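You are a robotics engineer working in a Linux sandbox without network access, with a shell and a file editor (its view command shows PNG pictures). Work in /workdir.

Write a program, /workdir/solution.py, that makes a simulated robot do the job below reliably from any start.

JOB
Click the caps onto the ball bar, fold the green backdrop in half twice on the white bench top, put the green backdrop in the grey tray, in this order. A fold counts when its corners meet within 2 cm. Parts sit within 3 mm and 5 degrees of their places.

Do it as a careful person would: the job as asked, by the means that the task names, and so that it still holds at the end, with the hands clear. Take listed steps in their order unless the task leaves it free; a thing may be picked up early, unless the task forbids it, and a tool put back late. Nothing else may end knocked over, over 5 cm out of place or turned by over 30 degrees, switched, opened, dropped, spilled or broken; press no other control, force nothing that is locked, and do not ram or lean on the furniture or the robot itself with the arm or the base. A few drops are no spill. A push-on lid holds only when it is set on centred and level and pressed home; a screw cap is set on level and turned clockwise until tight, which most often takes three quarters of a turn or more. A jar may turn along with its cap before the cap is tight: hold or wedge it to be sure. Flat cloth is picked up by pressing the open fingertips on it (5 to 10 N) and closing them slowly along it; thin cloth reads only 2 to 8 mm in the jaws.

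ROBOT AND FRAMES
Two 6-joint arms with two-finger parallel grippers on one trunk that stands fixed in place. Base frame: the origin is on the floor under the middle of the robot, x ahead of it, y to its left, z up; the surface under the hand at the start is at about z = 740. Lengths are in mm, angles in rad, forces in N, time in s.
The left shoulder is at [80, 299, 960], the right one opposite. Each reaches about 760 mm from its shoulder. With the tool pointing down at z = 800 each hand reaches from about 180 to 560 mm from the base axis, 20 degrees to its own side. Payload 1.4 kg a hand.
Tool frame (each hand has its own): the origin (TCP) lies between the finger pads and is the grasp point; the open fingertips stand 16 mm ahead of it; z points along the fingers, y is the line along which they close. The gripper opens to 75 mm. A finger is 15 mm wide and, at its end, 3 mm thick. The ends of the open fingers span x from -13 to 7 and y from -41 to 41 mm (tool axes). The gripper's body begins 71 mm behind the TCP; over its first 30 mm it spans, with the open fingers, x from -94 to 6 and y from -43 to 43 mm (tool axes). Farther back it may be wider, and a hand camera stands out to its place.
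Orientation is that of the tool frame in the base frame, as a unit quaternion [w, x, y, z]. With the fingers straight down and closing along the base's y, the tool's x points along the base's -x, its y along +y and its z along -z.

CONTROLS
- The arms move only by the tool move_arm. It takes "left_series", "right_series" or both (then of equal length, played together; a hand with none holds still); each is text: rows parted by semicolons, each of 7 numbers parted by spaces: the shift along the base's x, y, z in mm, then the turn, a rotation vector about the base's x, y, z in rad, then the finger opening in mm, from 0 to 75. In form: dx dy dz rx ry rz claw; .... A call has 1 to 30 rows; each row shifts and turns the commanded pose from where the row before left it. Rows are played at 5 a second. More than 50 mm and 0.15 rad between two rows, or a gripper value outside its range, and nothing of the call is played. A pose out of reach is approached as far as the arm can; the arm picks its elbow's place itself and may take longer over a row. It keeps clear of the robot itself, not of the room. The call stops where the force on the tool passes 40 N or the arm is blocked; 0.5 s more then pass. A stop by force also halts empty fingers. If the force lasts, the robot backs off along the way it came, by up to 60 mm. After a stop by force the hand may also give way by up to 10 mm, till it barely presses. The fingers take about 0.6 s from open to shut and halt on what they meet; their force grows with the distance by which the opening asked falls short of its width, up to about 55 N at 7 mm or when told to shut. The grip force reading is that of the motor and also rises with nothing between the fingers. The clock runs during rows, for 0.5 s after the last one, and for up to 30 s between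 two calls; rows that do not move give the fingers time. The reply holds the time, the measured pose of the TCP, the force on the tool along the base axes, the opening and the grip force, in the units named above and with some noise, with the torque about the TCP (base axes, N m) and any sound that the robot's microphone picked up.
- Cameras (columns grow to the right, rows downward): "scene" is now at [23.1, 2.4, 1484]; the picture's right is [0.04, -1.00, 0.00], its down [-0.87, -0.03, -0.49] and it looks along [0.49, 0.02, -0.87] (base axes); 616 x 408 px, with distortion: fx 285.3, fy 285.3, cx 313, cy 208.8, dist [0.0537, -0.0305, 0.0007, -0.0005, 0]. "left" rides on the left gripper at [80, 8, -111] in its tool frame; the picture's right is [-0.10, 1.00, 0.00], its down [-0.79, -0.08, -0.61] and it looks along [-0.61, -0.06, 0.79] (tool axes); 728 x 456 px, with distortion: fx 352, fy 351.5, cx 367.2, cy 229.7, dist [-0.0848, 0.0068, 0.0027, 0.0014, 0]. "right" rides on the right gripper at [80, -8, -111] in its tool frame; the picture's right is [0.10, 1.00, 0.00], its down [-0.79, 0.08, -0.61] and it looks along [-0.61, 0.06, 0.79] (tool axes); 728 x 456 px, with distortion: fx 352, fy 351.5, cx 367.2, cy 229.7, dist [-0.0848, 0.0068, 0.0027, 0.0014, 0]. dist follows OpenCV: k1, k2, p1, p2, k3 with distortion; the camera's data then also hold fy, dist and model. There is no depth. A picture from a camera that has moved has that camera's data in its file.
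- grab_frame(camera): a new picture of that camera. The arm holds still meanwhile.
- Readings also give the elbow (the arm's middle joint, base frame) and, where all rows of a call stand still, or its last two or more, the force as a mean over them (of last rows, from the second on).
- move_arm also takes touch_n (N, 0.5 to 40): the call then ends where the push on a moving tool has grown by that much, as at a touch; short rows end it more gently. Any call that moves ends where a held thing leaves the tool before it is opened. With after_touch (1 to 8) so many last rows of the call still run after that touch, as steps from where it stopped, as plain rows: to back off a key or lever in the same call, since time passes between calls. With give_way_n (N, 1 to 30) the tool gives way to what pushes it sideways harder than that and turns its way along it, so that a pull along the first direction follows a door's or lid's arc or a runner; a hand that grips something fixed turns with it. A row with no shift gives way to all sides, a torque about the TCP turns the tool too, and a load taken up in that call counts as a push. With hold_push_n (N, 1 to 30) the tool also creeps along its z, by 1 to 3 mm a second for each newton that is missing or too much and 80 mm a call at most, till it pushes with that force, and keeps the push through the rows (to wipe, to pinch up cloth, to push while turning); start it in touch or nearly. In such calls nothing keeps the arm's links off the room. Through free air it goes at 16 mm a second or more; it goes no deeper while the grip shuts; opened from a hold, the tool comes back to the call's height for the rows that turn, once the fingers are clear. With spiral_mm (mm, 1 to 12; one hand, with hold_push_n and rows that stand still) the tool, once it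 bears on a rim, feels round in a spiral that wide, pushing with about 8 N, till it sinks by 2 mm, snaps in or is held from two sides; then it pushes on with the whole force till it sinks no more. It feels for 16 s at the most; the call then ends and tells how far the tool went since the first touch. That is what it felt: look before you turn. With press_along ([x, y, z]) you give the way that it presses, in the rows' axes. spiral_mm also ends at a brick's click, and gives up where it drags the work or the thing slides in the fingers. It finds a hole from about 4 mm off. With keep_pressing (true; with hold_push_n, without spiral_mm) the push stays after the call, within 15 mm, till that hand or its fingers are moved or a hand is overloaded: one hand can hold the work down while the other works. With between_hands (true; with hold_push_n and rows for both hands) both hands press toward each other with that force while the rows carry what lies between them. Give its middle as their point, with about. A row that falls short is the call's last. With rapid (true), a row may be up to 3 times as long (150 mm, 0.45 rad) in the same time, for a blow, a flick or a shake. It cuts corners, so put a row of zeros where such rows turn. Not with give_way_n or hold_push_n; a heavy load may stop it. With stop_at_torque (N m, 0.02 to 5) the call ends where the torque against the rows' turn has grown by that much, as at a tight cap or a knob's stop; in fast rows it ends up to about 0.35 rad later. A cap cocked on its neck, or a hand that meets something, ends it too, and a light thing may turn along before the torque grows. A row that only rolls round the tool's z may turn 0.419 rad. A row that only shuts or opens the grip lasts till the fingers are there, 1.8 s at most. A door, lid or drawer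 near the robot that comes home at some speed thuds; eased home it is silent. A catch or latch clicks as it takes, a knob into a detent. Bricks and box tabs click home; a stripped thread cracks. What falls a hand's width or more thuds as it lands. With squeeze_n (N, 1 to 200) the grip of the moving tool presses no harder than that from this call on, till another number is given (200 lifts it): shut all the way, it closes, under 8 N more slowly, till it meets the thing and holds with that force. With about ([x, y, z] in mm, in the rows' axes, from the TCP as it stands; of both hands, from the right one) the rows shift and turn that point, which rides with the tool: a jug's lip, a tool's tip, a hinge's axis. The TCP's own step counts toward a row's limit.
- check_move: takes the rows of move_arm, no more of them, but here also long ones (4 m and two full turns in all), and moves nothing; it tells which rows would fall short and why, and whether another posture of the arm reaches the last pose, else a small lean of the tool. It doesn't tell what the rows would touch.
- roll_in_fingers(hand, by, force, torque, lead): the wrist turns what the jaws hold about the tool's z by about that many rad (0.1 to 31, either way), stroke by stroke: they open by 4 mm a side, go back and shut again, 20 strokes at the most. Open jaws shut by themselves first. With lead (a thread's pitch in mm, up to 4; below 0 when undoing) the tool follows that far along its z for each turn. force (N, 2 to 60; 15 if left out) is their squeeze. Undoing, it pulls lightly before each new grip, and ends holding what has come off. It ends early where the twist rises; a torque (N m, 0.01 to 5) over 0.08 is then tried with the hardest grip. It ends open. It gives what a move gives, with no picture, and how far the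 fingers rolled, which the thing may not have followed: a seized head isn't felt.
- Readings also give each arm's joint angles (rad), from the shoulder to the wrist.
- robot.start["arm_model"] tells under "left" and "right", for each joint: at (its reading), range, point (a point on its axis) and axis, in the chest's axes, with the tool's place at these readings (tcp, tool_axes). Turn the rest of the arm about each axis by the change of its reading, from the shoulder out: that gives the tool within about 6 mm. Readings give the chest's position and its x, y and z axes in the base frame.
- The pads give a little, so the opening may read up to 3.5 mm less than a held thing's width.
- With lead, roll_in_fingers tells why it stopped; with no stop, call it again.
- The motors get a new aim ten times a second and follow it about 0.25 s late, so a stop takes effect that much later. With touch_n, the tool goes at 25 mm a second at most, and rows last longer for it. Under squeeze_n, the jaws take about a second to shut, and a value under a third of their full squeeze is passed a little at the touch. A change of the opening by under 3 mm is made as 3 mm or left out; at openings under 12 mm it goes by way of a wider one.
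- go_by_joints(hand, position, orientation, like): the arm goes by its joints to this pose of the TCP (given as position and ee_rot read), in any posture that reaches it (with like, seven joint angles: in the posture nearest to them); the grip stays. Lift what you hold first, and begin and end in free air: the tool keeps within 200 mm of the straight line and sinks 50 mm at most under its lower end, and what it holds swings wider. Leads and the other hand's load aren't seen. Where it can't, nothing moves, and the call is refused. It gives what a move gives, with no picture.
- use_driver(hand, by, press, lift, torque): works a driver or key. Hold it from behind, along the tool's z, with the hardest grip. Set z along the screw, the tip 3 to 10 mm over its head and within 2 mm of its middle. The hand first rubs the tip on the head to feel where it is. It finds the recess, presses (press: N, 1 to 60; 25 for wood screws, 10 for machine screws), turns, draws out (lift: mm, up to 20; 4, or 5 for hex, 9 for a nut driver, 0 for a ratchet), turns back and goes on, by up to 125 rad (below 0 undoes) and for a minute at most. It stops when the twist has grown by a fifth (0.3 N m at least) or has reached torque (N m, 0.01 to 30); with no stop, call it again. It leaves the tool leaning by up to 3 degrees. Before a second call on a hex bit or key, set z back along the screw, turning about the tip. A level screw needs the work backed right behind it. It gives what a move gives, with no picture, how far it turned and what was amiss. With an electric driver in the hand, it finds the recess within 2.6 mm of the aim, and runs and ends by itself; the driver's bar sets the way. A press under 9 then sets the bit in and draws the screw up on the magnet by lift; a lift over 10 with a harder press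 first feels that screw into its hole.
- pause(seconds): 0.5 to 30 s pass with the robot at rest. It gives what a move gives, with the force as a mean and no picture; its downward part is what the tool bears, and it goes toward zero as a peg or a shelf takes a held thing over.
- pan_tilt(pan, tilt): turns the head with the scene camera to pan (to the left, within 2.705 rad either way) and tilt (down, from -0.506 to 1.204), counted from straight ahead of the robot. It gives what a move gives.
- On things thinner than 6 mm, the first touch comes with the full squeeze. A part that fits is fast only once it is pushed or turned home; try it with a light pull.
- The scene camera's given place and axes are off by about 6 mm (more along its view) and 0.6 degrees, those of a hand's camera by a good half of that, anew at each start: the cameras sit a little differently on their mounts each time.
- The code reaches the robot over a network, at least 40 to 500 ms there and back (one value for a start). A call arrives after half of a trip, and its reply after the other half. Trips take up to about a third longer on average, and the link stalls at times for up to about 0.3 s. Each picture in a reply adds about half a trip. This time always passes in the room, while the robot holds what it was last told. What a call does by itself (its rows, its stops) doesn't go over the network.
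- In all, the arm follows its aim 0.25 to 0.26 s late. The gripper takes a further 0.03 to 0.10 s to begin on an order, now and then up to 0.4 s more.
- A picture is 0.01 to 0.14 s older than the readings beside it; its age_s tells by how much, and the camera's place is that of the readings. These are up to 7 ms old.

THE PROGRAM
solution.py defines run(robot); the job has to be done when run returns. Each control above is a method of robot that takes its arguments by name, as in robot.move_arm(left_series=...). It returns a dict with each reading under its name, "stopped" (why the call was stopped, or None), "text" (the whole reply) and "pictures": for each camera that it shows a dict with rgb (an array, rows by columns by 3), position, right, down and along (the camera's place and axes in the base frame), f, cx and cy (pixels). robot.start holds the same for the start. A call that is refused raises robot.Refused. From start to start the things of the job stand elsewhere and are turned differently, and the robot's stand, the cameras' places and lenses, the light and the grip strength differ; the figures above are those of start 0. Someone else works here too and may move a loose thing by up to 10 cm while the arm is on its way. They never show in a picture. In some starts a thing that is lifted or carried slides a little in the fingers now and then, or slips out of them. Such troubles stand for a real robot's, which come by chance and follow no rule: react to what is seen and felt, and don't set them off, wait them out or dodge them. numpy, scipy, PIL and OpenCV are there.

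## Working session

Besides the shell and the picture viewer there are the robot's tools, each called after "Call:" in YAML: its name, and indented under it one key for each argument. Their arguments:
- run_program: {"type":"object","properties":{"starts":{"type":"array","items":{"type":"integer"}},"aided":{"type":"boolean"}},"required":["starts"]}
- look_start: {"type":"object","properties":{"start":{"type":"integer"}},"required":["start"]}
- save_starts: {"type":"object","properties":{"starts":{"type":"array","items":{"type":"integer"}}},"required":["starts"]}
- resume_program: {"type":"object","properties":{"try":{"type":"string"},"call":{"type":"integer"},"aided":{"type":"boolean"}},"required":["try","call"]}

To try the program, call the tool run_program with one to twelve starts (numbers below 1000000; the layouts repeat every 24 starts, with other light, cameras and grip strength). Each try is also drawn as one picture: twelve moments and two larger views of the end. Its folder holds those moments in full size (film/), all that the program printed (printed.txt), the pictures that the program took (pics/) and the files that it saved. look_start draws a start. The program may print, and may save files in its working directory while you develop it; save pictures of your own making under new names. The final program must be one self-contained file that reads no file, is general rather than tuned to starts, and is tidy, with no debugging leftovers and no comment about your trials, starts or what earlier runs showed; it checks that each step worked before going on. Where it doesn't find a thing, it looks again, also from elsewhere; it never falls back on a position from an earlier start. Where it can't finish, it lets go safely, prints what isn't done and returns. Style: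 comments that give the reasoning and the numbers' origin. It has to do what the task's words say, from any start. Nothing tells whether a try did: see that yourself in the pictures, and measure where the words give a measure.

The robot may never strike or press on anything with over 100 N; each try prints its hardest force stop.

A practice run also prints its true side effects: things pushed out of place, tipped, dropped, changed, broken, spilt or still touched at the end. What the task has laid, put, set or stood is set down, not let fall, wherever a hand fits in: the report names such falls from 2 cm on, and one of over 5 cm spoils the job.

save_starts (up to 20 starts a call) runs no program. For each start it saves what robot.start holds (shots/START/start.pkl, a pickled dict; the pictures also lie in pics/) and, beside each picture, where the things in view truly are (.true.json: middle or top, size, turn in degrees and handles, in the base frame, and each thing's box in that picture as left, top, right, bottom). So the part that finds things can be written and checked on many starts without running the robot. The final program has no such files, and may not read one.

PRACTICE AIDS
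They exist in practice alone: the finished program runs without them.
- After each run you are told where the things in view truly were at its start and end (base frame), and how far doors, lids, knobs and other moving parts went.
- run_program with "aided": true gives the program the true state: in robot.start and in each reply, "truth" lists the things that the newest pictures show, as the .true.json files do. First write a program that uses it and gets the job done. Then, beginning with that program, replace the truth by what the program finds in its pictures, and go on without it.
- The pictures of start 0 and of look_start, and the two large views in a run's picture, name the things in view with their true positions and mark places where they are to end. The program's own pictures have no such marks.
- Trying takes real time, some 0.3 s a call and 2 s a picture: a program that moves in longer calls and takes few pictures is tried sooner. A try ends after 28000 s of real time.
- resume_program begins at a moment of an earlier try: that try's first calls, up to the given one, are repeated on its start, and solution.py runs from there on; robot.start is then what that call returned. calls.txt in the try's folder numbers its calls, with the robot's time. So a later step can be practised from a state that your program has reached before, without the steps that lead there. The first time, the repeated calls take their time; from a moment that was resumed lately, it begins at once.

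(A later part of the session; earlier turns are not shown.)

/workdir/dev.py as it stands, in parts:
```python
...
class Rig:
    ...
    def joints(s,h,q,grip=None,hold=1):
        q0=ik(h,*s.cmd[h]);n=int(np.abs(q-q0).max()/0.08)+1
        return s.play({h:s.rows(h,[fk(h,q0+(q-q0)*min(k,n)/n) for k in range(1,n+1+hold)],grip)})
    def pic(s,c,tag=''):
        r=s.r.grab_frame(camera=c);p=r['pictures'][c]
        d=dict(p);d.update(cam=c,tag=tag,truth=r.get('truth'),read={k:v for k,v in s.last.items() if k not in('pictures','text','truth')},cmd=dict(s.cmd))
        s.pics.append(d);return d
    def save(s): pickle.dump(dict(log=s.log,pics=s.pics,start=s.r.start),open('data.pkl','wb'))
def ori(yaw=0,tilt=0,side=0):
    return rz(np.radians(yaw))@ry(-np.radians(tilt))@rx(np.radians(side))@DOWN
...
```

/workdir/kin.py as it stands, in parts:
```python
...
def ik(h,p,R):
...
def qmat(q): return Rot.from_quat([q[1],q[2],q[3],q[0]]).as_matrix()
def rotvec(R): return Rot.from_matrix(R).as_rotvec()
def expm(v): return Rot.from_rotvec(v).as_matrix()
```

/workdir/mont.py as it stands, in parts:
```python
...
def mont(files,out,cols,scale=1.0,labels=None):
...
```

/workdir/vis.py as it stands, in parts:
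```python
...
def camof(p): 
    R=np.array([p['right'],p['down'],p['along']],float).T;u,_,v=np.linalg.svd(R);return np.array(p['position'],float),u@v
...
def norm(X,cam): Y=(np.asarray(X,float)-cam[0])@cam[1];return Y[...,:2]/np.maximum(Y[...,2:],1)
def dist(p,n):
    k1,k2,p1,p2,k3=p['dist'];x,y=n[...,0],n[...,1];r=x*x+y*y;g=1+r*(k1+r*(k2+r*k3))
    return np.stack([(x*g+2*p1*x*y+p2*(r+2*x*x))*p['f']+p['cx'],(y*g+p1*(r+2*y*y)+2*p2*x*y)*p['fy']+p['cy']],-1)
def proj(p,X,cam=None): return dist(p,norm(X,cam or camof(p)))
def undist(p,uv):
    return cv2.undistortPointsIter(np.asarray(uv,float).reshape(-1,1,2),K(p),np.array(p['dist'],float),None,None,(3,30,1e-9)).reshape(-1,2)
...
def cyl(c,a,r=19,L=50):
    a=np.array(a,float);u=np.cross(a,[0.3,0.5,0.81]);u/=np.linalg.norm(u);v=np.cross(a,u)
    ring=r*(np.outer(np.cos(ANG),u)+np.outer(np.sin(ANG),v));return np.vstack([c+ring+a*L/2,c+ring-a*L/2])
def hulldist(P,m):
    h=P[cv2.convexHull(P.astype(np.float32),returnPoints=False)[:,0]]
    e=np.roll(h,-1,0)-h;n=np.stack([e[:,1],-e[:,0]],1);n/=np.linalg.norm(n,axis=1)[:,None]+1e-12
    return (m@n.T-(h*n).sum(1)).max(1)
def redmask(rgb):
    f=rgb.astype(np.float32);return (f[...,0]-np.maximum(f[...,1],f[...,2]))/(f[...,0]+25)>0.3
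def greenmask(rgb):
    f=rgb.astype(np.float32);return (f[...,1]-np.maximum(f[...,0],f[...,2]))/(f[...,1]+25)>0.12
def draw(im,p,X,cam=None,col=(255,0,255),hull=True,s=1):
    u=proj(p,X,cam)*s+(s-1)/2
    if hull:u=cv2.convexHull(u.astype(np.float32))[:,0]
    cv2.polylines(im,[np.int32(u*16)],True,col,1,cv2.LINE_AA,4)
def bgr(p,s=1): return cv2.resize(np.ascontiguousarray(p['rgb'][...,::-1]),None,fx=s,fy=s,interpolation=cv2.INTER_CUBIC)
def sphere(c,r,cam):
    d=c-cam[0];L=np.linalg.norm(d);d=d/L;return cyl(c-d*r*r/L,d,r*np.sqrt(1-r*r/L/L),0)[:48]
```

View /workdir/v/a.png

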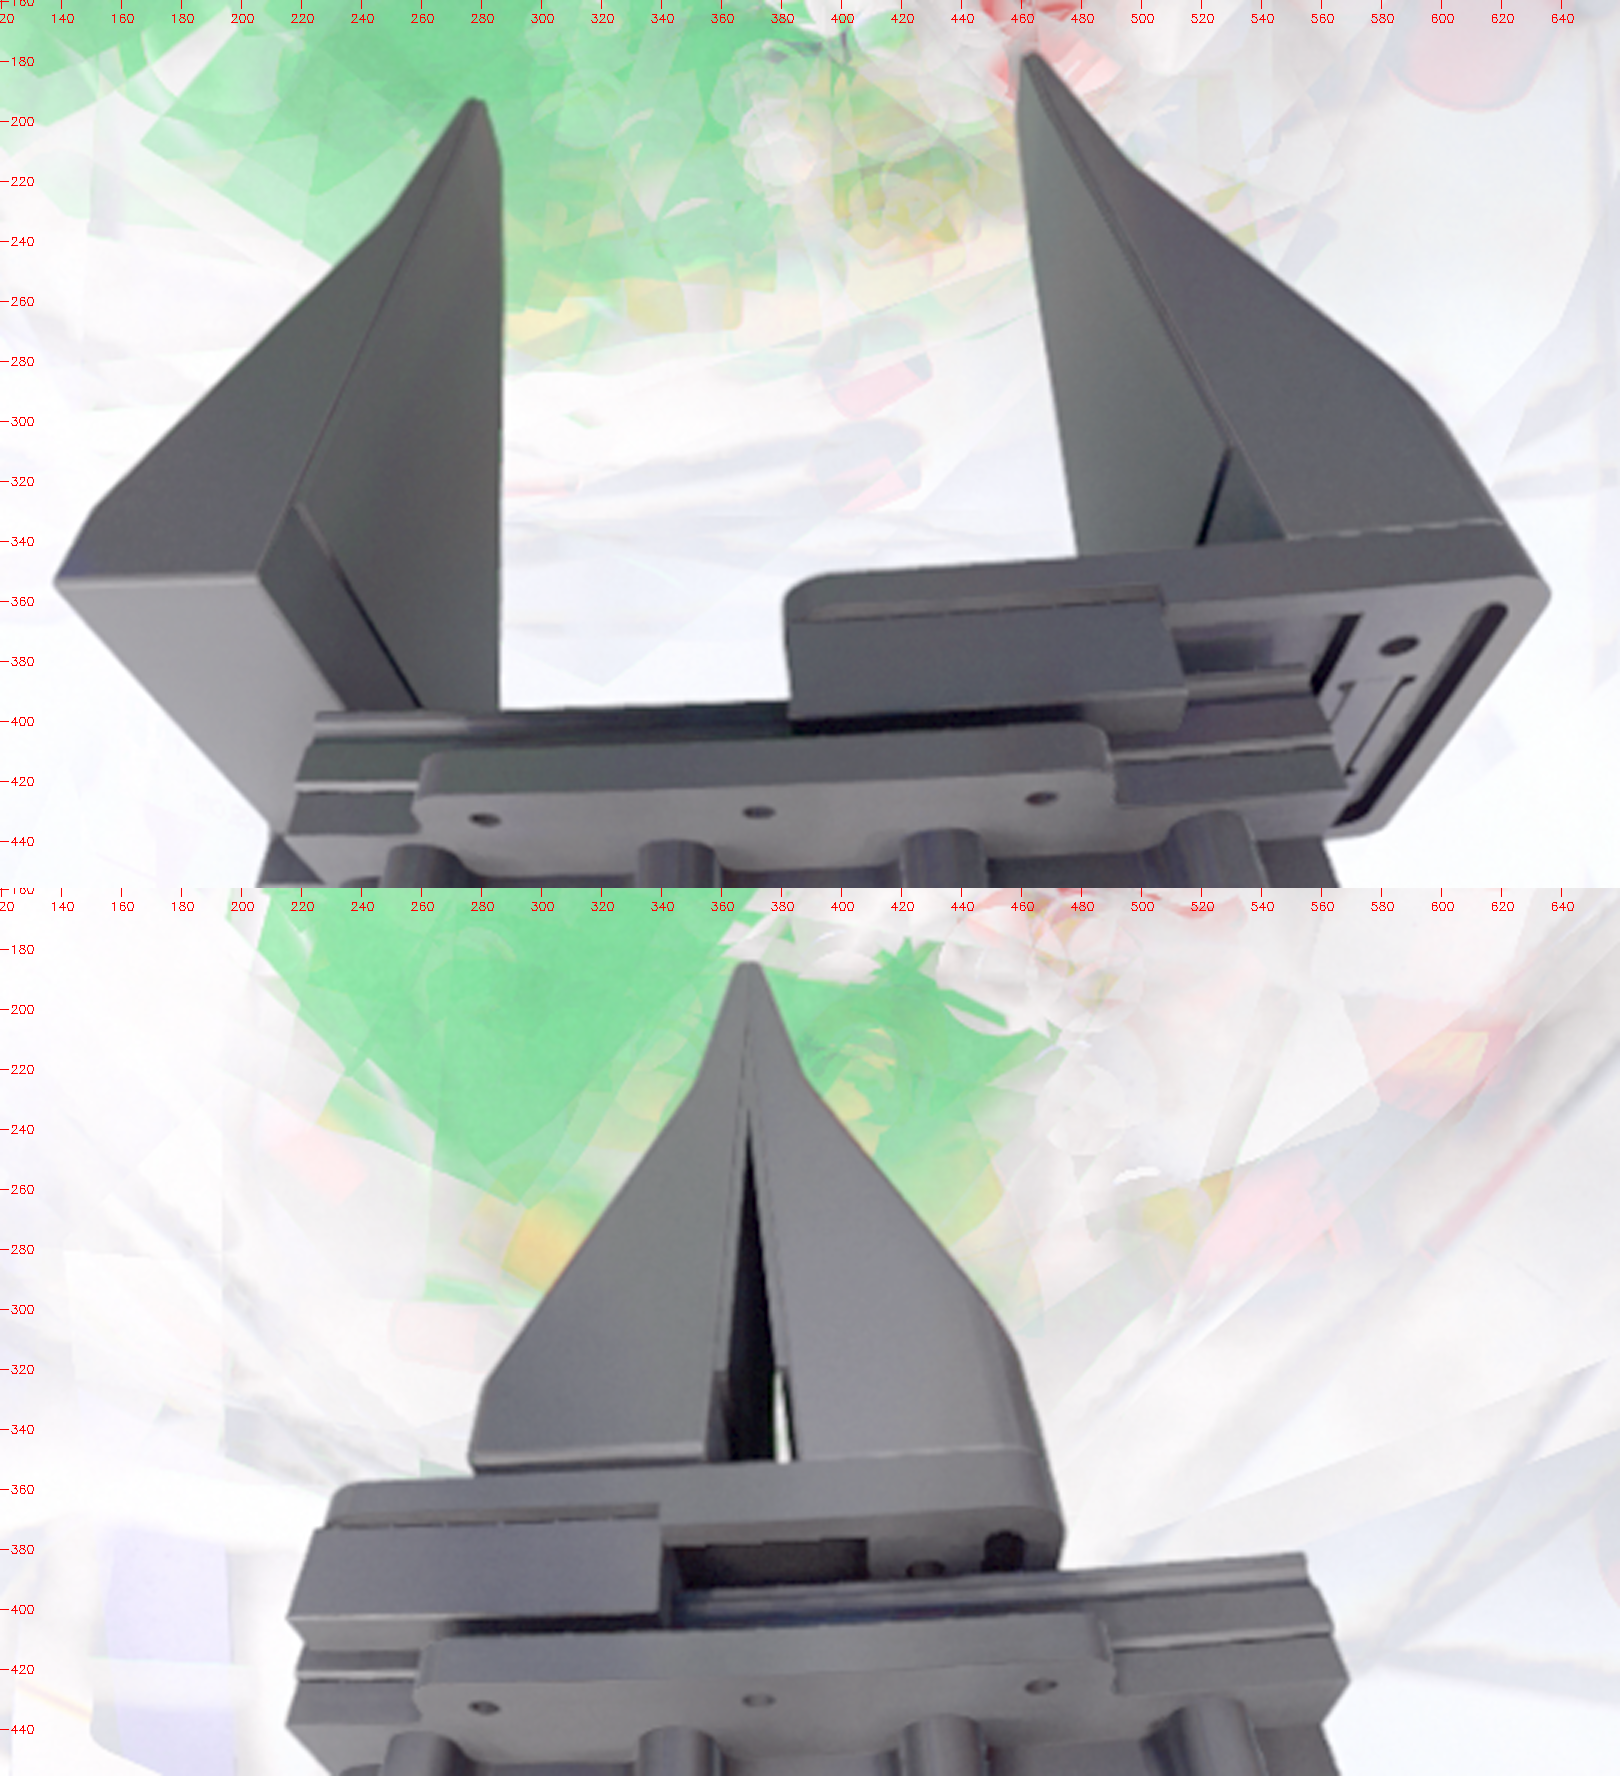

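```bash
cd /workdir; cat > t3.py <<'E'
from vis import *;import pickle
D=pickle.load(open('runs/005_start0/data.pkl','rb'));p=D['pics'][0]
P,R=np.array(p['read']['left_position']),qmat(p['read']['left_ee_rot']);c=camof(p)
cp,cR=R.T@(c[0]-P),R.T@c[1]
np.set_printoptions(precision=4);print(cp,cR.T);np.set_printoptions(precision=1)
for n,a,b,s in [('tipo',(275,192),(365.5,184),-1),('tipi',(281,193),(369,184),-1),('knee',(248,232),(351.5,223.5),-1),('sh',(150,330),(280.5,326),-1),('bo',(137.5,353.5),(276,350.5),-1),('bi',(206,350.5),(355,349),-1),
 ('tipi',(460,178),(369,184),1),('tipo',(465,177.5),(372.5,184),1),('knee',(495,213),(387.5,221.5),1),('sh',(592,291),(456,308),1),('out',(636,357),(474.5,374),1),('car',(381,360),(230,366),1)]:
    r=least_squares(lambda X:np.r_[proj(p,X+[0,37.5*s,0],(cp,cR))-a,proj(p,X,(cp,cR))-b],[0,0,-20.]);print(n,r.x,r.fun)
E
python3 t3.py
cat > solution.py <<'E'
import sys
sys.path.insert(0,'/workdir')
from dev import *
def run(robot):
    g=Rig(robot)
    g.joints('right',ik('right',np.array([330,-250,1000.]),ori(0)))
    g.joints('left',ik('left',np.array([400,170,950.]),ori(0)))
    g.joints('right',ik('right',np.array([400,-60,930.]),ori(90,40)),grip=0,hold=3)
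    g.pic('right')
    g.joints('left',ik('left',np.array([400,170,950.]),ori(90)),hold=3)
    g.pic('right')
    g.joints('left',ik('left',np.array([400,170,950.]),ori(-75)),hold=3)
    g.pic('right')
    g.joints('right',ik('right',np.array([330,-250,1000.]),ori(0)),grip=0,hold=3)
    g.joints('left',ik('left',np.array([400,200,950.]),ori(0)),grip=0)
    g.joints('left',ik('left',np.array([380,270,870.]),ori(90,35)),grip=75,hold=3)
    g.pic('left')
    g.joints('left',ik('left',np.array([380,250,835.]),ori(90,35)),grip=75,hold=3)
    g.pic('left')
    g.joints('left',ik('left',np.array([380,250,950.]),ori(0)),grip=75,hold=3)
    g.joints('left',ik('left',np.array([300,150,1000.]),ori(0)),grip=75,hold=3)
    robot.pan_tilt(pan=0.8,tilt=0.9);g.pic('scene')
    robot.pan_tilt(pan=0.3,tilt=0.6);g.pic('scene')
    g.save()
E
```

```text
[  80.5366    7.578  -110.7718] [[-0.0984  0.9951 -0.0008]
 [-0.7861 -0.0783 -0.6131]
 [-0.6102 -0.0597  0.79  ]]
tipo [ 8.7 -0.1 12.5] [ 0.   0.1 -0.  -0.1]
tipi [ 6.3  1.1 15.9] [-0.1 -0.6  0.   0.5]
knee [  7.9  -5.  -12.5] [-0. -0.  0.  0.]
sh [  7.8 -22.3 -54.2] [ 0.   0.9 -0.  -0.9]
bo [  8.2 -21.9 -62. ] [ 0.   0.8 -0.  -0.7]
bi [  8.2  -2.5 -62.1] [ 0.1  2.6 -0.1 -2.5]
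tipi [ 6.2  1.1 15.8] [-0.1 -0.7  0.1  0.8]
tipo [ 7.4  2.6 13.8] [-0.  -0.5  0.   0.5]
knee [  6.8   7.5 -11.5] [ 0.   0.1 -0.  -0.1]
sh [  4.3  24.2 -48.4] [ 0.3  3.1 -0.2 -3.1]
out [  5.1  24.5 -68.9] [ 0.2  1.4 -0.1 -1.4]
car [  5.4 -34.  -64.3] [-0.  -0.3  0.   0.3]
```

Call:
run_program:
  starts: [0]
  aided: true

```text
start 0: the program ran to its end; ended at 49 s after 21 calls; force stops 0; side effects: none; picture: runs/006_start0/film.png
truly, at the start (base frame, mm): sphere cap middle [653.0, 451.0, 759.0], turned -31.0 degrees; sphere cap middle [361.0, 394.0, 759.0], turned 169.0 degrees; sphere cap middle [281.0, 362.0, 759.0], turned -144.0 degrees; sphere cap middle [476.0, 379.0, 759.0], turned 149.0 degrees; green backdrop middle [440.0, 44.0, 741.0], its own corners [[278.0, 225.0, 741.0], [296.0, -154.0, 741.0], [604.0, -137.0, 741.0], [582.0, 241.0, 742.0]], 98% lying open; white bench top top [498.0, -295.0, 740.0], turned -90.0 degrees; tray top [412.0, -342.0, 744.0], turned -90.0 degrees; ball bar middle [383.0, 290.0, 771.0], turned -90.0 degrees; grey tray middle [412.0, -342.0, 752.0], turned -90.0 degrees
truly, at the end (base frame, mm): sphere cap middle [653.0, 451.0, 759.0], turned -31.0 degrees; sphere cap middle [361.0, 394.0, 759.0], turned 169.0 degrees; sphere cap middle [281.0, 362.0, 759.0], turned -144.0 degrees; sphere cap middle [476.0, 379.0, 759.0], turned 149.0 degrees; green backdrop middle [440.0, 44.0, 741.0], its own corners [[278.0, 225.0, 741.0], [296.0, -154.0, 741.0], [604.0, -137.0, 741.0], [582.0, 241.0, 742.0]], 98% lying open; white bench top top [498.0, -295.0, 740.0], turned -90.0 degrees; tray top [412.0, -342.0, 744.0], turned -90.0 degrees; grey tray middle [412.0, -342.0, 752.0], turned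 -90.0 degrees; ball bar middle [383.0, 290.0, 771.0], turned -90.0 degrees; hexagon post middle [351.0, -546.0, 776.0], turned -90.0 degrees; hexagon post middle [409.0, -546.0, 776.0], turned -90.0 degrees; hexagon post middle [467.0, -546.0, 776.0], turned -90.0 degrees; hexagon post middle [525.0, -546.0, 776.0], turned -90.0 degrees; hexagon post middle [351.0, -604.0, 776.0], turned -90.0 degrees; post holder middle [438.0, -575.0, 747.0], turned -90.0 degrees; hexagon post middle [409.0, -604.0, 776.0], turned -90.0 degrees
```

```bash
cd /workdir; cat > t4.py <<'E'
from vis import *;from mont import mont;import pickle
D=pickle.load(open('runs/006_start0/data.pkl','rb'))
ims=[np.uint8(255*(bgr(p)/255)**0.7) for p in D['pics']]
mont(ims[:6],'v/a.png',2,1.15)
E
python3 t4.py
```

```text
(no output)
```

View /workdir/v/a.png

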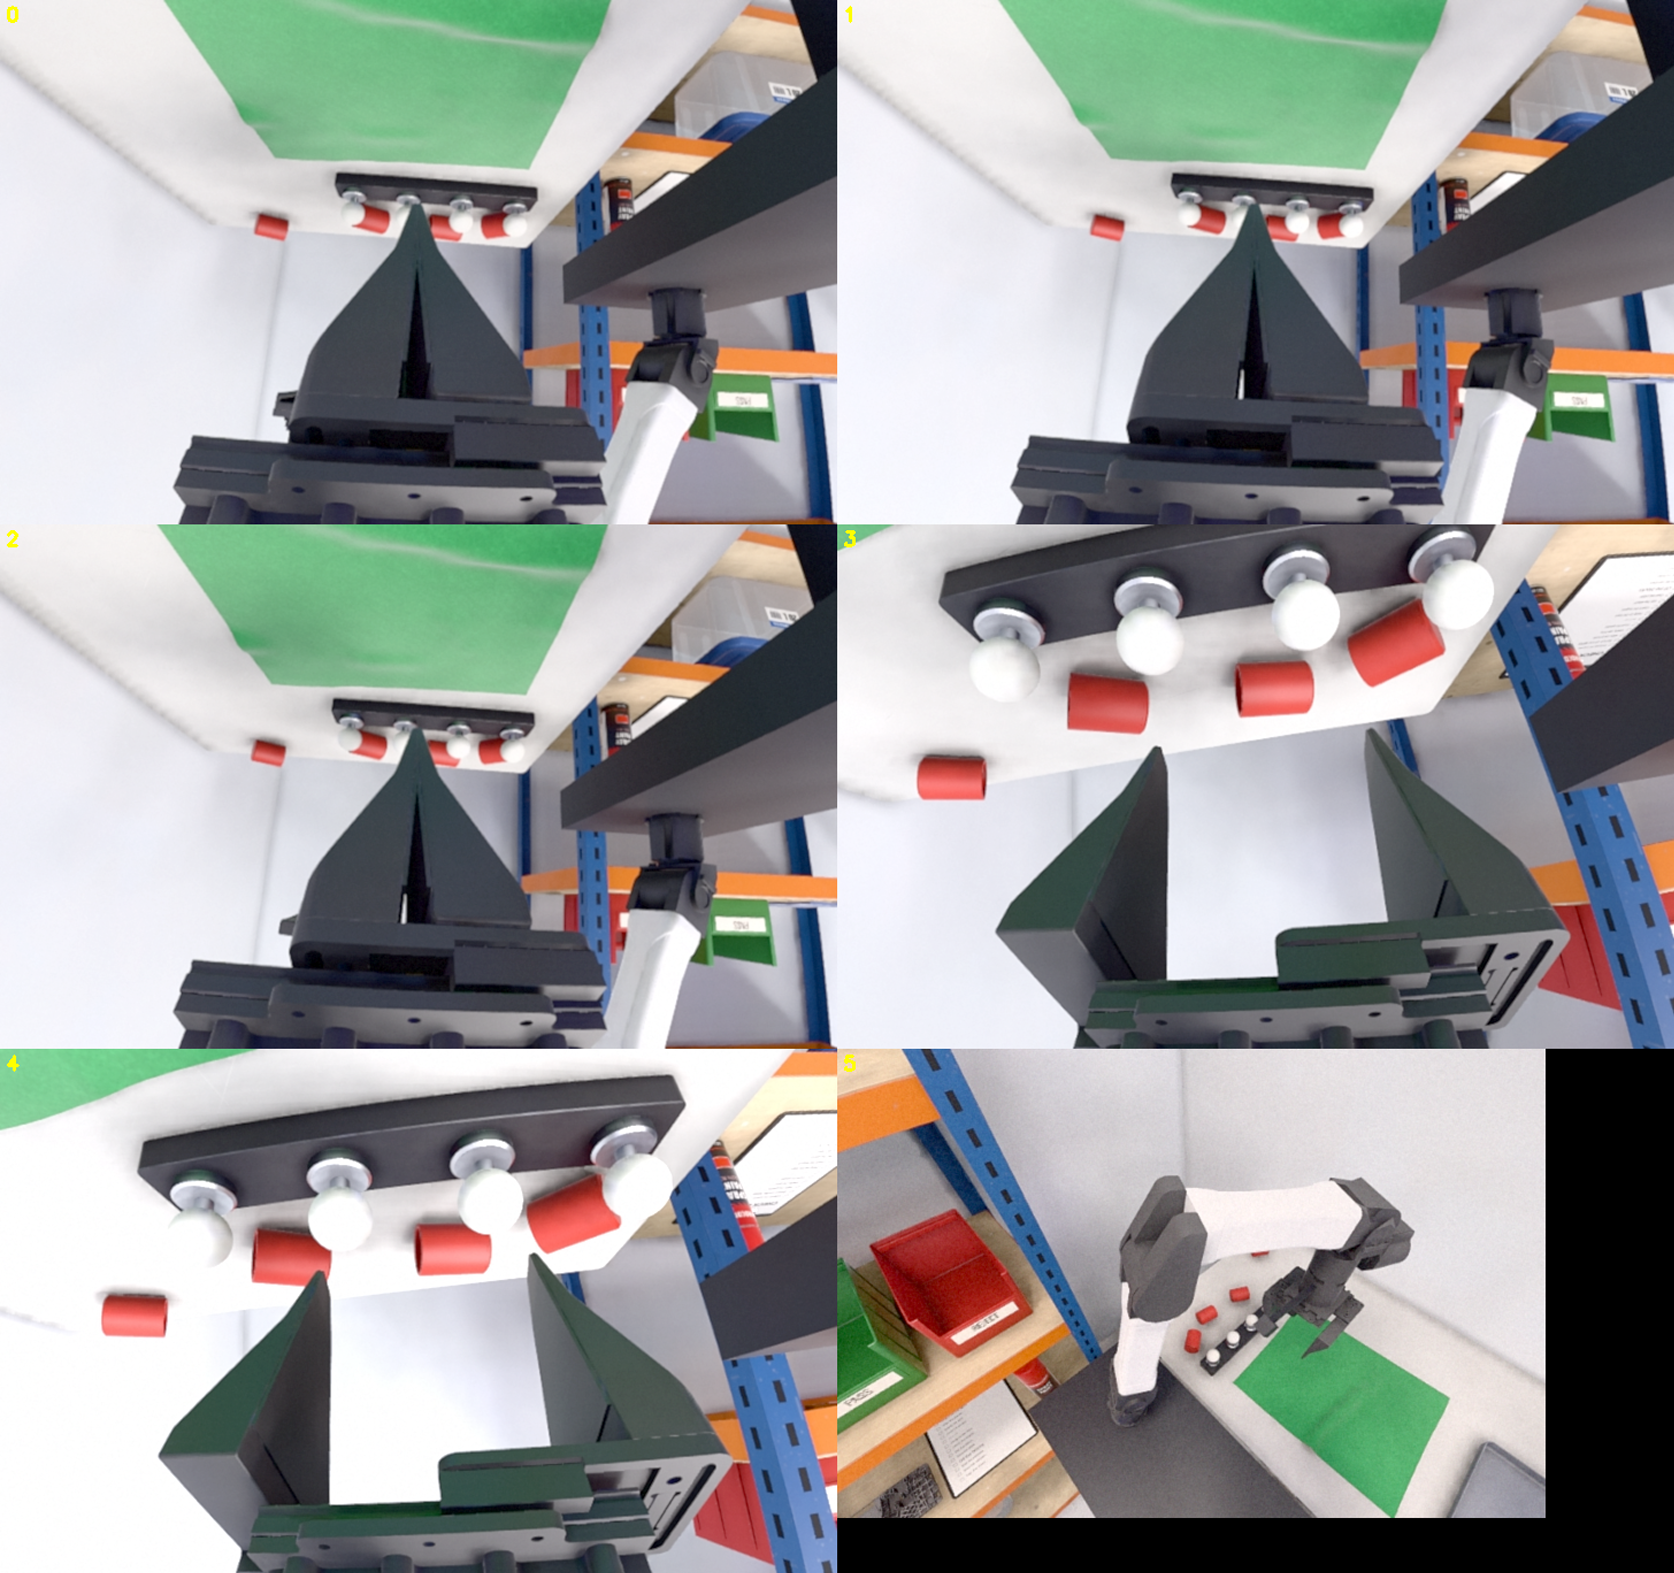

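```bash
cd /workdir; cat >> vis.py <<'E'
MOUNT={'left':(np.array([80.54,7.58,-110.77]),np.array([[-0.0984,0.9951,-0.0008],[-0.7861,-0.0783,-0.6131],[-0.6102,-0.0597,0.79]]).T)}
def mount(p):
    h=p['cam'];P,R=np.array(p['read'][h+'_position']),qmat(p['read'][h+'_ee_rot']);c=camof(p);return R.T@(c[0]-P),R.T@c[1]
def gripper_parts(w):
    g=w/2;parts=[]
    for s in(1,-1):
        ring=lambda x0,x1,t,z:[[x,s*(g+y),z] for x in(x0,x1) for y in(0,t)]
        parts+=[np.array(ring(-8,7,3,16)+ring(-22,7.5,7,-12),float),np.array(ring(-22,7.5,7,-12)+ring(-50,7.5,24,-52)+ring(-60,7.5,24,-68),float)]
        parts.append(np.array([[x,s*(g+y),z] for x in(-30,6) for y in(-36,25) for z in(-62,-76)],float))
    parts.append(np.array([[x,y,z] for x in(-90,6) for y in(-45,45) for z in(-70,-100)],float))
    return parts
def gripmask(p,grow=9):
    m=np.zeros(p['rgb'].shape[:2],np.uint8)
    if p['cam']=='scene':return m>0
    for X in gripper_parts(p['read'][p['cam']+'_grip_width']):
        n=norm(X,mount(p));n=np.clip(n,-1.2,1.2)
        cv2.fillConvexPoly(m,cv2.convexHull(np.int32(dist(p,n))),1)
    return cv2.dilate(m,cv2.getStructuringElement(2,(2*grow+1,)*2))>0
E
cat > t5.py <<'E'
from vis import *;from mont import mont;import pickle
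D=pickle.load(open('runs/005_start0/data.pkl','rb'));p=D['pics'][0];m=mount(p)
for uv,y in [((286.5,215),-37.5),((287,260),-37.5),((286,397),-39),((459,200),37.5),((465,250),37.5),((479,344),39),((258,395),-39.5),((218,328),-39.5)]:
    d=m[1]@np.r_[undist(p,[uv])[0],1];print(uv,m[0]+d*(y-m[0][1])/d[1])
ims=[]
for p in D['pics'][:2]+pickle.load(open('runs/005_start3/data.pkl','rb'))['pics'][:2]:
    im=bgr(p);im[gripmask(p,0),2]=160;ims.append(im)
mont(ims,'v/a.png',2,1)
E
python3 t5.py
```

```text
(286.5, 215) [ -6.87 -37.5   17.9 ]
(287, 260) [-19.82 -37.5    2.07]
(286, 397) [-55.02 -39.   -41.91]
(459, 200) [-1.32 37.5  10.37]
(465, 250) [-15.1   37.5   -5.18]
(479, 344) [-39.89  39.   -32.22]
(258, 395) [-28.14 -39.5  -54.61]
(218, 328) [  7.98 -39.5  -54.37]
```

View /workdir/v/a.png

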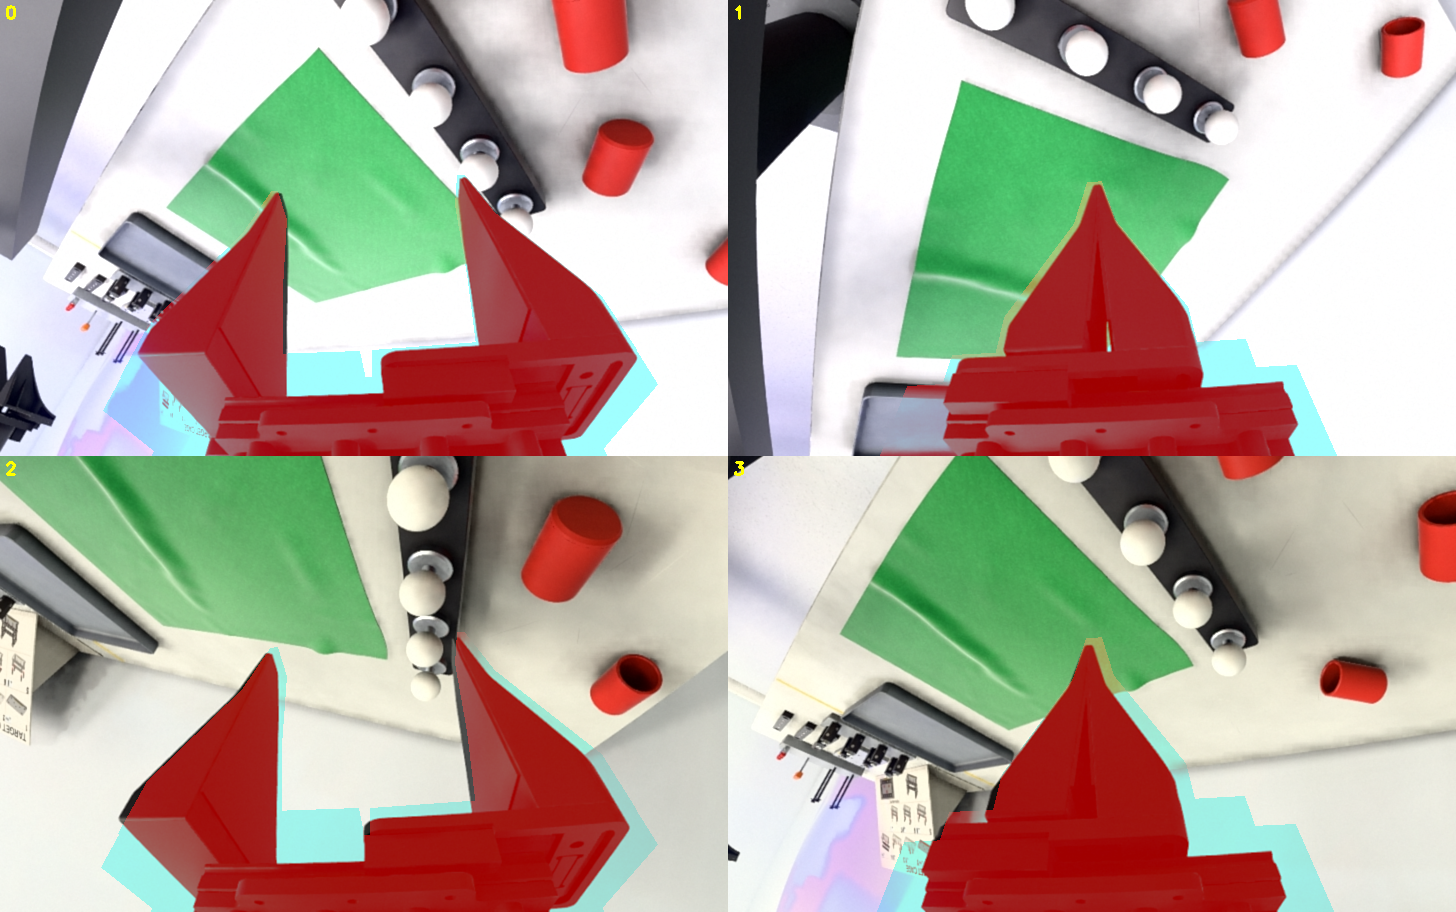

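```bash
cd /workdir; cat >> vis.py <<'E'
def fields(rgb):
    f=cv2.GaussianBlur(rgb.astype(np.float32),(0,0),0.8);r,g,b=f[...,0],f[...,1],f[...,2]
    return {'red':(r-np.maximum(g,b))/255,'green':(g-np.maximum(r,b))/255,'dark':-f.max(2)/255,'white':f.min(2)/255}
def outline(p,X,cam,gap=4):
    """points along the silhouette of convex cloud X: 3D point, pixel, outward normal"""
    Y=(X-cam[0])@cam[1]
    if Y[:,2].min()<20:return np.zeros((0,3)),np.zeros((0,2)),np.zeros((0,2))
    n=Y[:,:2]/Y[:,2:];i=cv2.convexHull(n.astype(np.float32),returnPoints=False)[:,0];i=np.r_[i,i[0]]
    L=np.r_[0,np.cumsum(np.linalg.norm(np.diff(n[i],axis=0),axis=1))]*p['f']
    s=np.linspace(0,L[-1],int(min(L[-1]/gap,400))+4)[:-1]
    k=np.clip(np.searchsorted(L,s,'right')-1,0,len(i)-2);t=(s-L[k])/(L[k+1]-L[k]+1e-9)
    za,zb=Y[i[k],2],Y[i[k+1],2];t=t*za/(t*za+(1-t)*zb)
    P=X[i[k]]+t[:,None]*(X[i[k+1]]-X[i[k]]);nn=norm(P,cam);ok=(np.abs(nn)<[1.2,0.8]).all(1)
    u=dist(p,nn);e=dist(p,nn+1e-3*(n[i[k+1]]-n[i[k]]))-u;N=np.stack([e[:,1],-e[:,0]],1);N/=np.linalg.norm(N,axis=1)[:,None]+1e-12
    return P[ok],u[ok],N[ok]
def seek(F,u,N,rng,hid):
    t=np.arange(-rng-1.5,rng+1.6,0.5);g=(u[:,None]+t[None,:,None]*N[:,None]).astype(np.float32)
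    if len(u)==0:return np.zeros(0),np.zeros(0)
    pr=cv2.remap(F,g[...,0],g[...,1],cv2.INTER_LINEAR);h=cv2.remap(hid.astype(np.uint8),g[...,0],g[...,1],cv2.INTER_NEAREST,borderValue=1)>0
    d=pr[:,:-4]-pr[:,4:];d[h[:,:-4]|h[:,4:]]=0;t=t[2:-2]
    k=d[:,1:-1].argmax(1)+1;j=np.arange(len(k));a,b,c=d[j,k-1],d[j,k],d[j,k+1]
    off=t[k]+0.25*(a-c)/np.minimum(a-2*b+c,-1e-6)
    return off,np.where((a>0)&(c>0)&(b>=a)&(b>=c),b,0)
def box(c,L,W,z0,z1,r=3):
    a=np.linspace(0,np.pi/2,4);P=[]
    for sx,sy in((1,1),(1,-1),(-1,1),(-1,-1)):
        for t in a:
            for z in(z0,z1):P.append([c[0]+sx*(L/2-r+r*np.cos(t)),c[1]+sy*(W/2-r+r*np.sin(t)),z])
    return np.array(P)
def moved(cam,x): return cam[0]+x[:3],expm(x[3:6])@cam[1]
E
cat > fitcam.py <<'E'
from vis import *;from mont import mont;import pickle,sys
G=dict(a=34.,b=102.,r=15.,z=787.,h=754.,fr=16.5,fh=5.)
def bodies(tr,cam,G):
    B=[]
    for t in tr:
        c=np.array(t.get('centre',[0,0,0]),float)
        if t['name']=='sphere cap':
            y=np.radians(t['yaw']);B.append(('red',cyl(c,[np.cos(y),np.sin(y),0])))
        if t['name']=='green backdrop':B.append(('green',np.array(t['corners'])))
        if t['name']=='ball bar':
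            B.append(('dark',box(c,260,44,740,G['h'])))
            for dx in(-G['b'],-G['a'],G['a'],G['b']):
                B.append(('white',sphere(np.array([c[0]+dx,c[1],G['z']]),G['r'],cam)))
                B.append(('flange',cyl(np.array([c[0]+dx,c[1],G['h']+G['fh']/2]),[0,0,1],G['fr'],G['fh'])))
    return B
def measure(p,F,hid,tr,cam,G,rng):
    B=bodies(tr,cam,G);M=[]
    hull=[norm(X,cam) for k,X in B]
    for i,(k,X) in enumerate(B):
        P,u,N=outline(p,X,cam,4 if k!='green' else 15)
        if not len(P):continue
        ok=np.ones(len(P),bool);n=norm(P,cam)
        for j,(k2,X2) in enumerate(B):
            if j!=i and ((X2-cam[0])@cam[1][:,2]).min()>20 and (k2=='white' or (k2=='flange' and k!='red') or (k2=='red' and k=='red')):
                ok&=hulldist(hull[j],n)*p['f']>2
        if k=='green': ok&=(np.linalg.norm(P[:,None]-X[None],axis=2).min(1)<40)
        off,st=seek(F['white' if k=='flange' else k],u,N,rng,hid)
        ok&=st>(0.08 if k in('red','green') else 0.13)
        M.append((i,k,P[ok],u[ok]+off[ok,None]*N[ok],N[ok]))
    return M
def fit(p,tr,G,cam=None):
    F=fields(p['rgb']);hid=gripmask(p,12)
    if cam is None:
        cam=camof(p);H,W=hid.shape;Tm=np.zeros((H,W,3),np.float32)
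        for k,X in bodies(tr,cam,G):
            P,u,N=outline(p,X,cam)
            if k=='green':
                c=X;P=np.vstack([np.linspace(c[i],c[(i+1)%4],30) for i in range(4)]);u=dist(p,np.clip(norm(P,cam),-1.3,1.3))
            if len(u)>2:cv2.fillPoly(Tm,[np.int32(u)],{'red':(1,0,0),'green':(0,.3,0),'dark':(0,0,1)}.get(k,(0,0,0)))
        I=np.dstack([redmask(p['rgb']),greenmask(p['rgb'])*.3,p['rgb'].max(2)<90]).astype(np.float32)-0.1;I[hid]=0
        s=cv2.matchTemplate(cv2.copyMakeBorder(I,40,40,40,40,0),Tm,cv2.TM_CCORR);dy,dx=np.array(np.unravel_index(s.argmax(),s.shape))-40
        cam=(cam[0],cam[1]@expm([dy/p['f'],-dx/p['f'],0]));rs=(12,8,5,3,2,2)
    else:rs=(2,)
    for rng in rs:
        M=measure(p,F,hid,tr,cam,G,rng);P,u,N=[np.vstack([m[k] for m in M]) for k in(2,3,4)]
        r=least_squares(lambda x:np.r_[((proj(p,P,moved(cam,x))-u)*N).sum(1),x[:3]/10,x[3:]/.05],np.zeros(6),loss='soft_l1',f_scale=rng/4,x_scale=[1,1,1,.003,.003,.003])
        cam=moved(cam,r.x)
    return cam,M,np.sqrt(np.mean(r.fun**2)),np.linalg.inv(r.jac.T@r.jac)
if __name__=='__main__':
    out={};ims=[]
    for s in(0,1,3):
        D=pickle.load(open(f'runs/005_start{s}/data.pkl','rb'));tr=D['start']['truth'];out[s]=[]
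        for p in D['pics']:
            cam,M,rms,C=fit(p,tr,G);out[s].append((cam,M,rms,C))
            c0=camof(p)
            if s==0:print(cam[0]-c0[0],rotvec(cam[1]@c0[1].T)*57.3,round(rms,2),sum(len(m[2]) for m in M),np.sqrt(np.diag(C))[:3])
            im=bgr(p,2)
            for k,X in bodies(tr,cam,G):
                if k!='green':draw(im,p,X,cam,s=2)
            ims.append(im)
    pickle.dump(out,open('cams.pkl','wb'));mont([ims[i][:600,400:1300] for i in(4,6,55,57)],'v/a.png',2,1)
E
time python3 fitcam.py
```

```text
[ 1.79 -1.86  2.04] [-0.55  3.4   0.67] 0.89 206 [0.5  0.88 0.66]
[5.1  0.21 2.41] [1.51 3.61 0.96] 0.73 298 [0.94 1.32 0.79]
[24.26  2.55  1.38] [1.31 4.05 2.77] 0.93 271 [1.3  0.67 1.01]
[10.92  0.04 -0.02] [-1.09  3.74  0.9 ] 0.81 215 [1.84 2.29 1.42]
[6.84 2.52 5.61] [1.32 2.54 1.43] 0.9 318 [0.76 1.   1.22]
[11.07 -3.36  8.84] [-0.75  4.33  1.12] 0.72 327 [1.16 0.69 0.58]
[ 7.06 -4.55  5.25] [-0.24  4.4   1.52] 0.78 284 [0.56 0.75 0.46]
[ 7.    3.91 -4.69] [0.19 3.28 1.09] 0.87 217 [1.73 2.08 1.26]
[8.52 0.05 4.74] [1.17 3.04 1.53] 0.8 285 [1.08 0.97 1.11]
[11.92 -1.45  5.69] [-0.06  4.16  1.2 ] 0.75 279 [1.66 1.07 0.61]
[15.17 -0.23 -2.24] [1.44 3.45 1.75] 0.88 266 [1.48 1.09 1.11]
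[ 5.13 -5.3   6.05] [0.66 3.98 1.04] 1.04 390 [0.34 0.7  0.34]
[ 5.51 -4.39  3.33] [1.24 3.22 1.36] 0.83 280 [0.92 1.79 0.58]
[4.58 3.26 5.59] [1.38 2.81 1.09] 0.74 367 [0.93 1.   0.92]
[ 3.51 -9.97  3.91] [2.93 2.54 1.06] 0.74 195 [1.23 1.39 0.36]
[-1.63 -4.64  1.81] [2.16 1.3  1.34] 0.76 226 [1.32 1.08 0.57]
[ 1.47 -4.16  4.95] [0.59 3.02 0.92] 0.77 278 [1.09 0.98 0.61]
[ 8.66 -0.69  5.89] [-1.15  3.32  0.8 ] 0.77 287 [1.49 2.16 1.08]
[9.57 2.96 1.73] [1.47 2.68 1.14] 0.86 417 [0.9  1.1  0.53]
[12.9  -2.57  7.05] [0.36 3.64 1.12] 0.83 286 [1.86 1.14 0.65]
[8.43 0.81 6.6 ] [-0.3   4.4   1.32] 0.8 334 [0.82 0.69 0.72]
[11.5  -0.3   7.92] [-0.65  3.79  1.14] 0.95 299 [1.07 1.11 0.65]
[13.95  2.65  3.22] [-0.35  4.21  1.45] 0.83 209 [2.31 2.1  1.69]
[ 3.32 -2.2   1.05] [1.07 3.3  1.28] 0.93 308 [0.62 1.17 0.44]
[10.91  2.75  2.39] [1.62 2.96 1.63] 0.75 230 [1.33 1.53 1.79]
[ 6.72 -7.76  0.56] [2.05 2.98 0.98] 0.85 290 [1.14 1.81 0.45]
real	0m15.767s
user	0m14.637s
sys	0m1.008s
```

View /workdir/v/a.png

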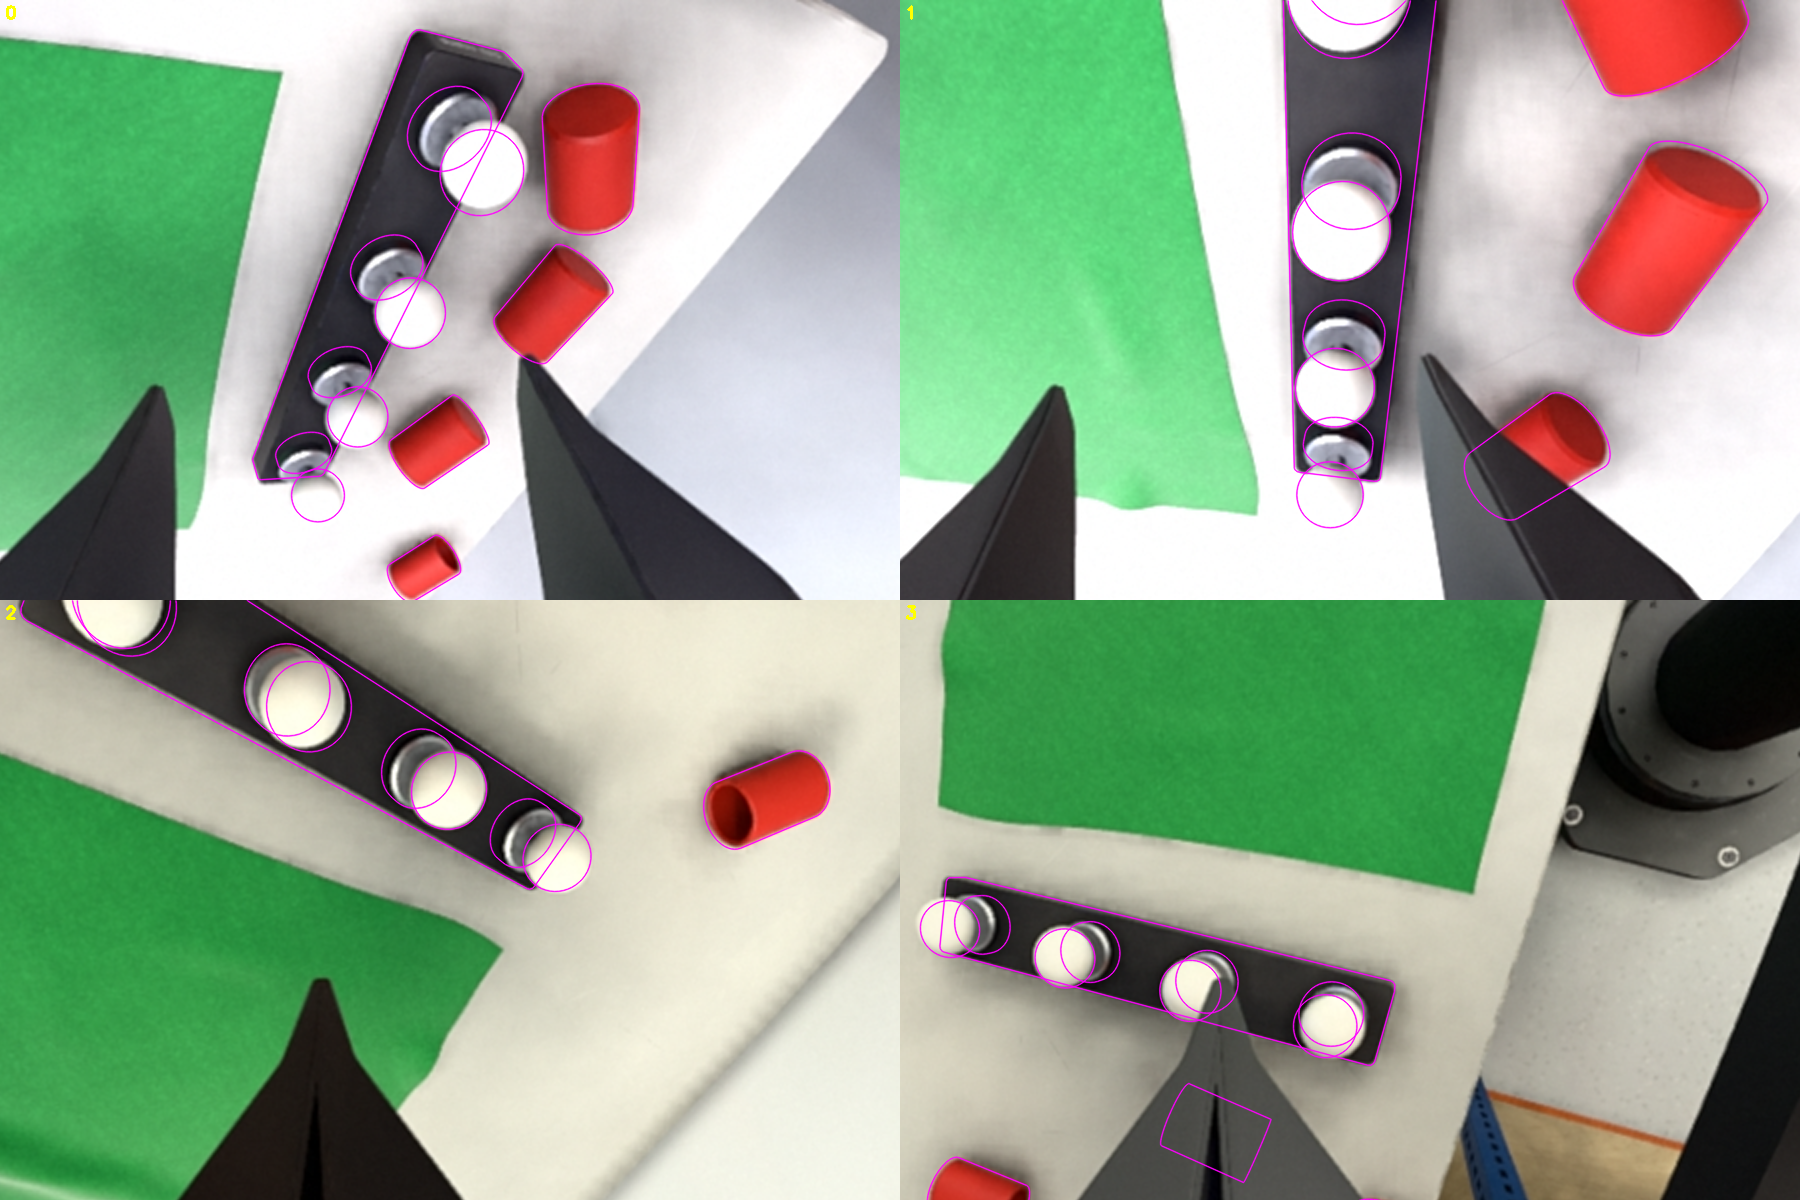

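```bash
cd /workdir; python3 - <<'E'
import re
s=open('fitcam.py').read()
s=s.replace("G=dict(a=34.,b=102.,r=15.,z=787.,h=754.,fr=16.5,fh=5.)","G=dict(a=35.,b=105.,r=15.,z=787.,h=754.,fr=16.,fh=3.,fz=761.5,cr=19.,cl=50.,L=260.,W=44.)")
s=s.replace("G['h']+G['fh']/2","G['fz']").replace("cyl(c,[np.cos(y),np.sin(y),0])","cyl(c,[np.cos(y),np.sin(y),0],G['cr'],G['cl'])").replace("box(c,260,44,","box(c,G['L'],G['W'],")
open('fitcam.py','w').write(s)
E
cat > fitgeo.py <<'E'
from fitcam import *
data=[]
for s in(0,1,3):
    D=pickle.load(open(f'runs/005_start{s}/data.pkl','rb'));tr=D['start']['truth']
    for p in D['pics']:data.append([s,p,tr,fit(p,tr,G)[0]])
keys=list(G)
for it in range(4):
    A=np.zeros((len(keys),)*2);b=np.zeros(len(keys));R=[];out={0:[],1:[],3:[]}
    for d in data:
        s,p,tr,cam=d;cam,M,rms,C=fit(p,tr,G,cam);d[3]=cam;R.append(rms);out[s].append((cam,M,rms,C))
        M=[(m[0],undist(p,m[3])) for m in M if len(m[3]) and m[1]!='green']
        def res(x):
            c=moved(cam,x[:6]);B=bodies(tr,c,{k:G[k]+v for k,v in zip(keys,x[6:])})
            return np.concatenate([hulldist(norm(B[i][1],c),m)*p['f'] for i,m in M])
        h=np.r_[[.2]*3,[.0005]*3,[.2]*len(keys)];r=res(0*h);J=np.array([(res(np.eye(len(h))[i]*h)-r)/h[i] for i in range(len(h))]).T
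        w=1/np.sqrt(1+(r/.6)**2);H=J.T@(J*w[:,None]);g=J.T@(w*r);H[:6,:6]+=np.linalg.inv(C)*.05
        S=H[6:,:6]@np.linalg.inv(H[:6,:6]);A+=H[6:,6:]-S@H[:6,6:];b+=g[6:]-S@g[:6]
    dx=-np.linalg.solve(A+np.eye(len(keys)),b)
    for k,v in zip(keys,dx):G[k]+=v
    print(np.mean(R),{k:round(float(v),2) for k,v in G.items()})
pickle.dump(out,open('cams.pkl','wb'))
E
python3 fitgeo.py
```

```text
0.8023234570769733 {'a': 34.97, 'b': 104.91, 'r': 15.01, 'z': 786.44, 'h': 756.89, 'fr': 15.56, 'fh': 0.92, 'fz': 763.48, 'cr': 18.55, 'cl': 48.91, 'L': 259.03, 'W': 43.44}
0.41985001281172796 {'a': 34.96, 'b': 104.91, 'r': 15.02, 'z': 786.3, 'h': 757.19, 'fr': 15.57, 'fh': 0.46, 'fz': 763.66, 'cr': 18.5, 'cl': 48.64, 'L': 258.96, 'W': 43.33}
0.3903131168955163 {'a': 34.96, 'b': 104.9, 'r': 15.02, 'z': 786.29, 'h': 757.29, 'fr': 15.58, 'fh': 0.33, 'fz': 763.68, 'cr': 18.49, 'cl': 48.56, 'L': 258.94, 'W': 43.29}
0.3898860795893712 {'a': 34.96, 'b': 104.9, 'r': 15.02, 'z': 786.29, 'h': 757.31, 'fr': 15.59, 'fh': 0.31, 'fz': 763.69, 'cr': 18.49, 'cl': 48.53, 'L': 258.93, 'W': 43.28}
```

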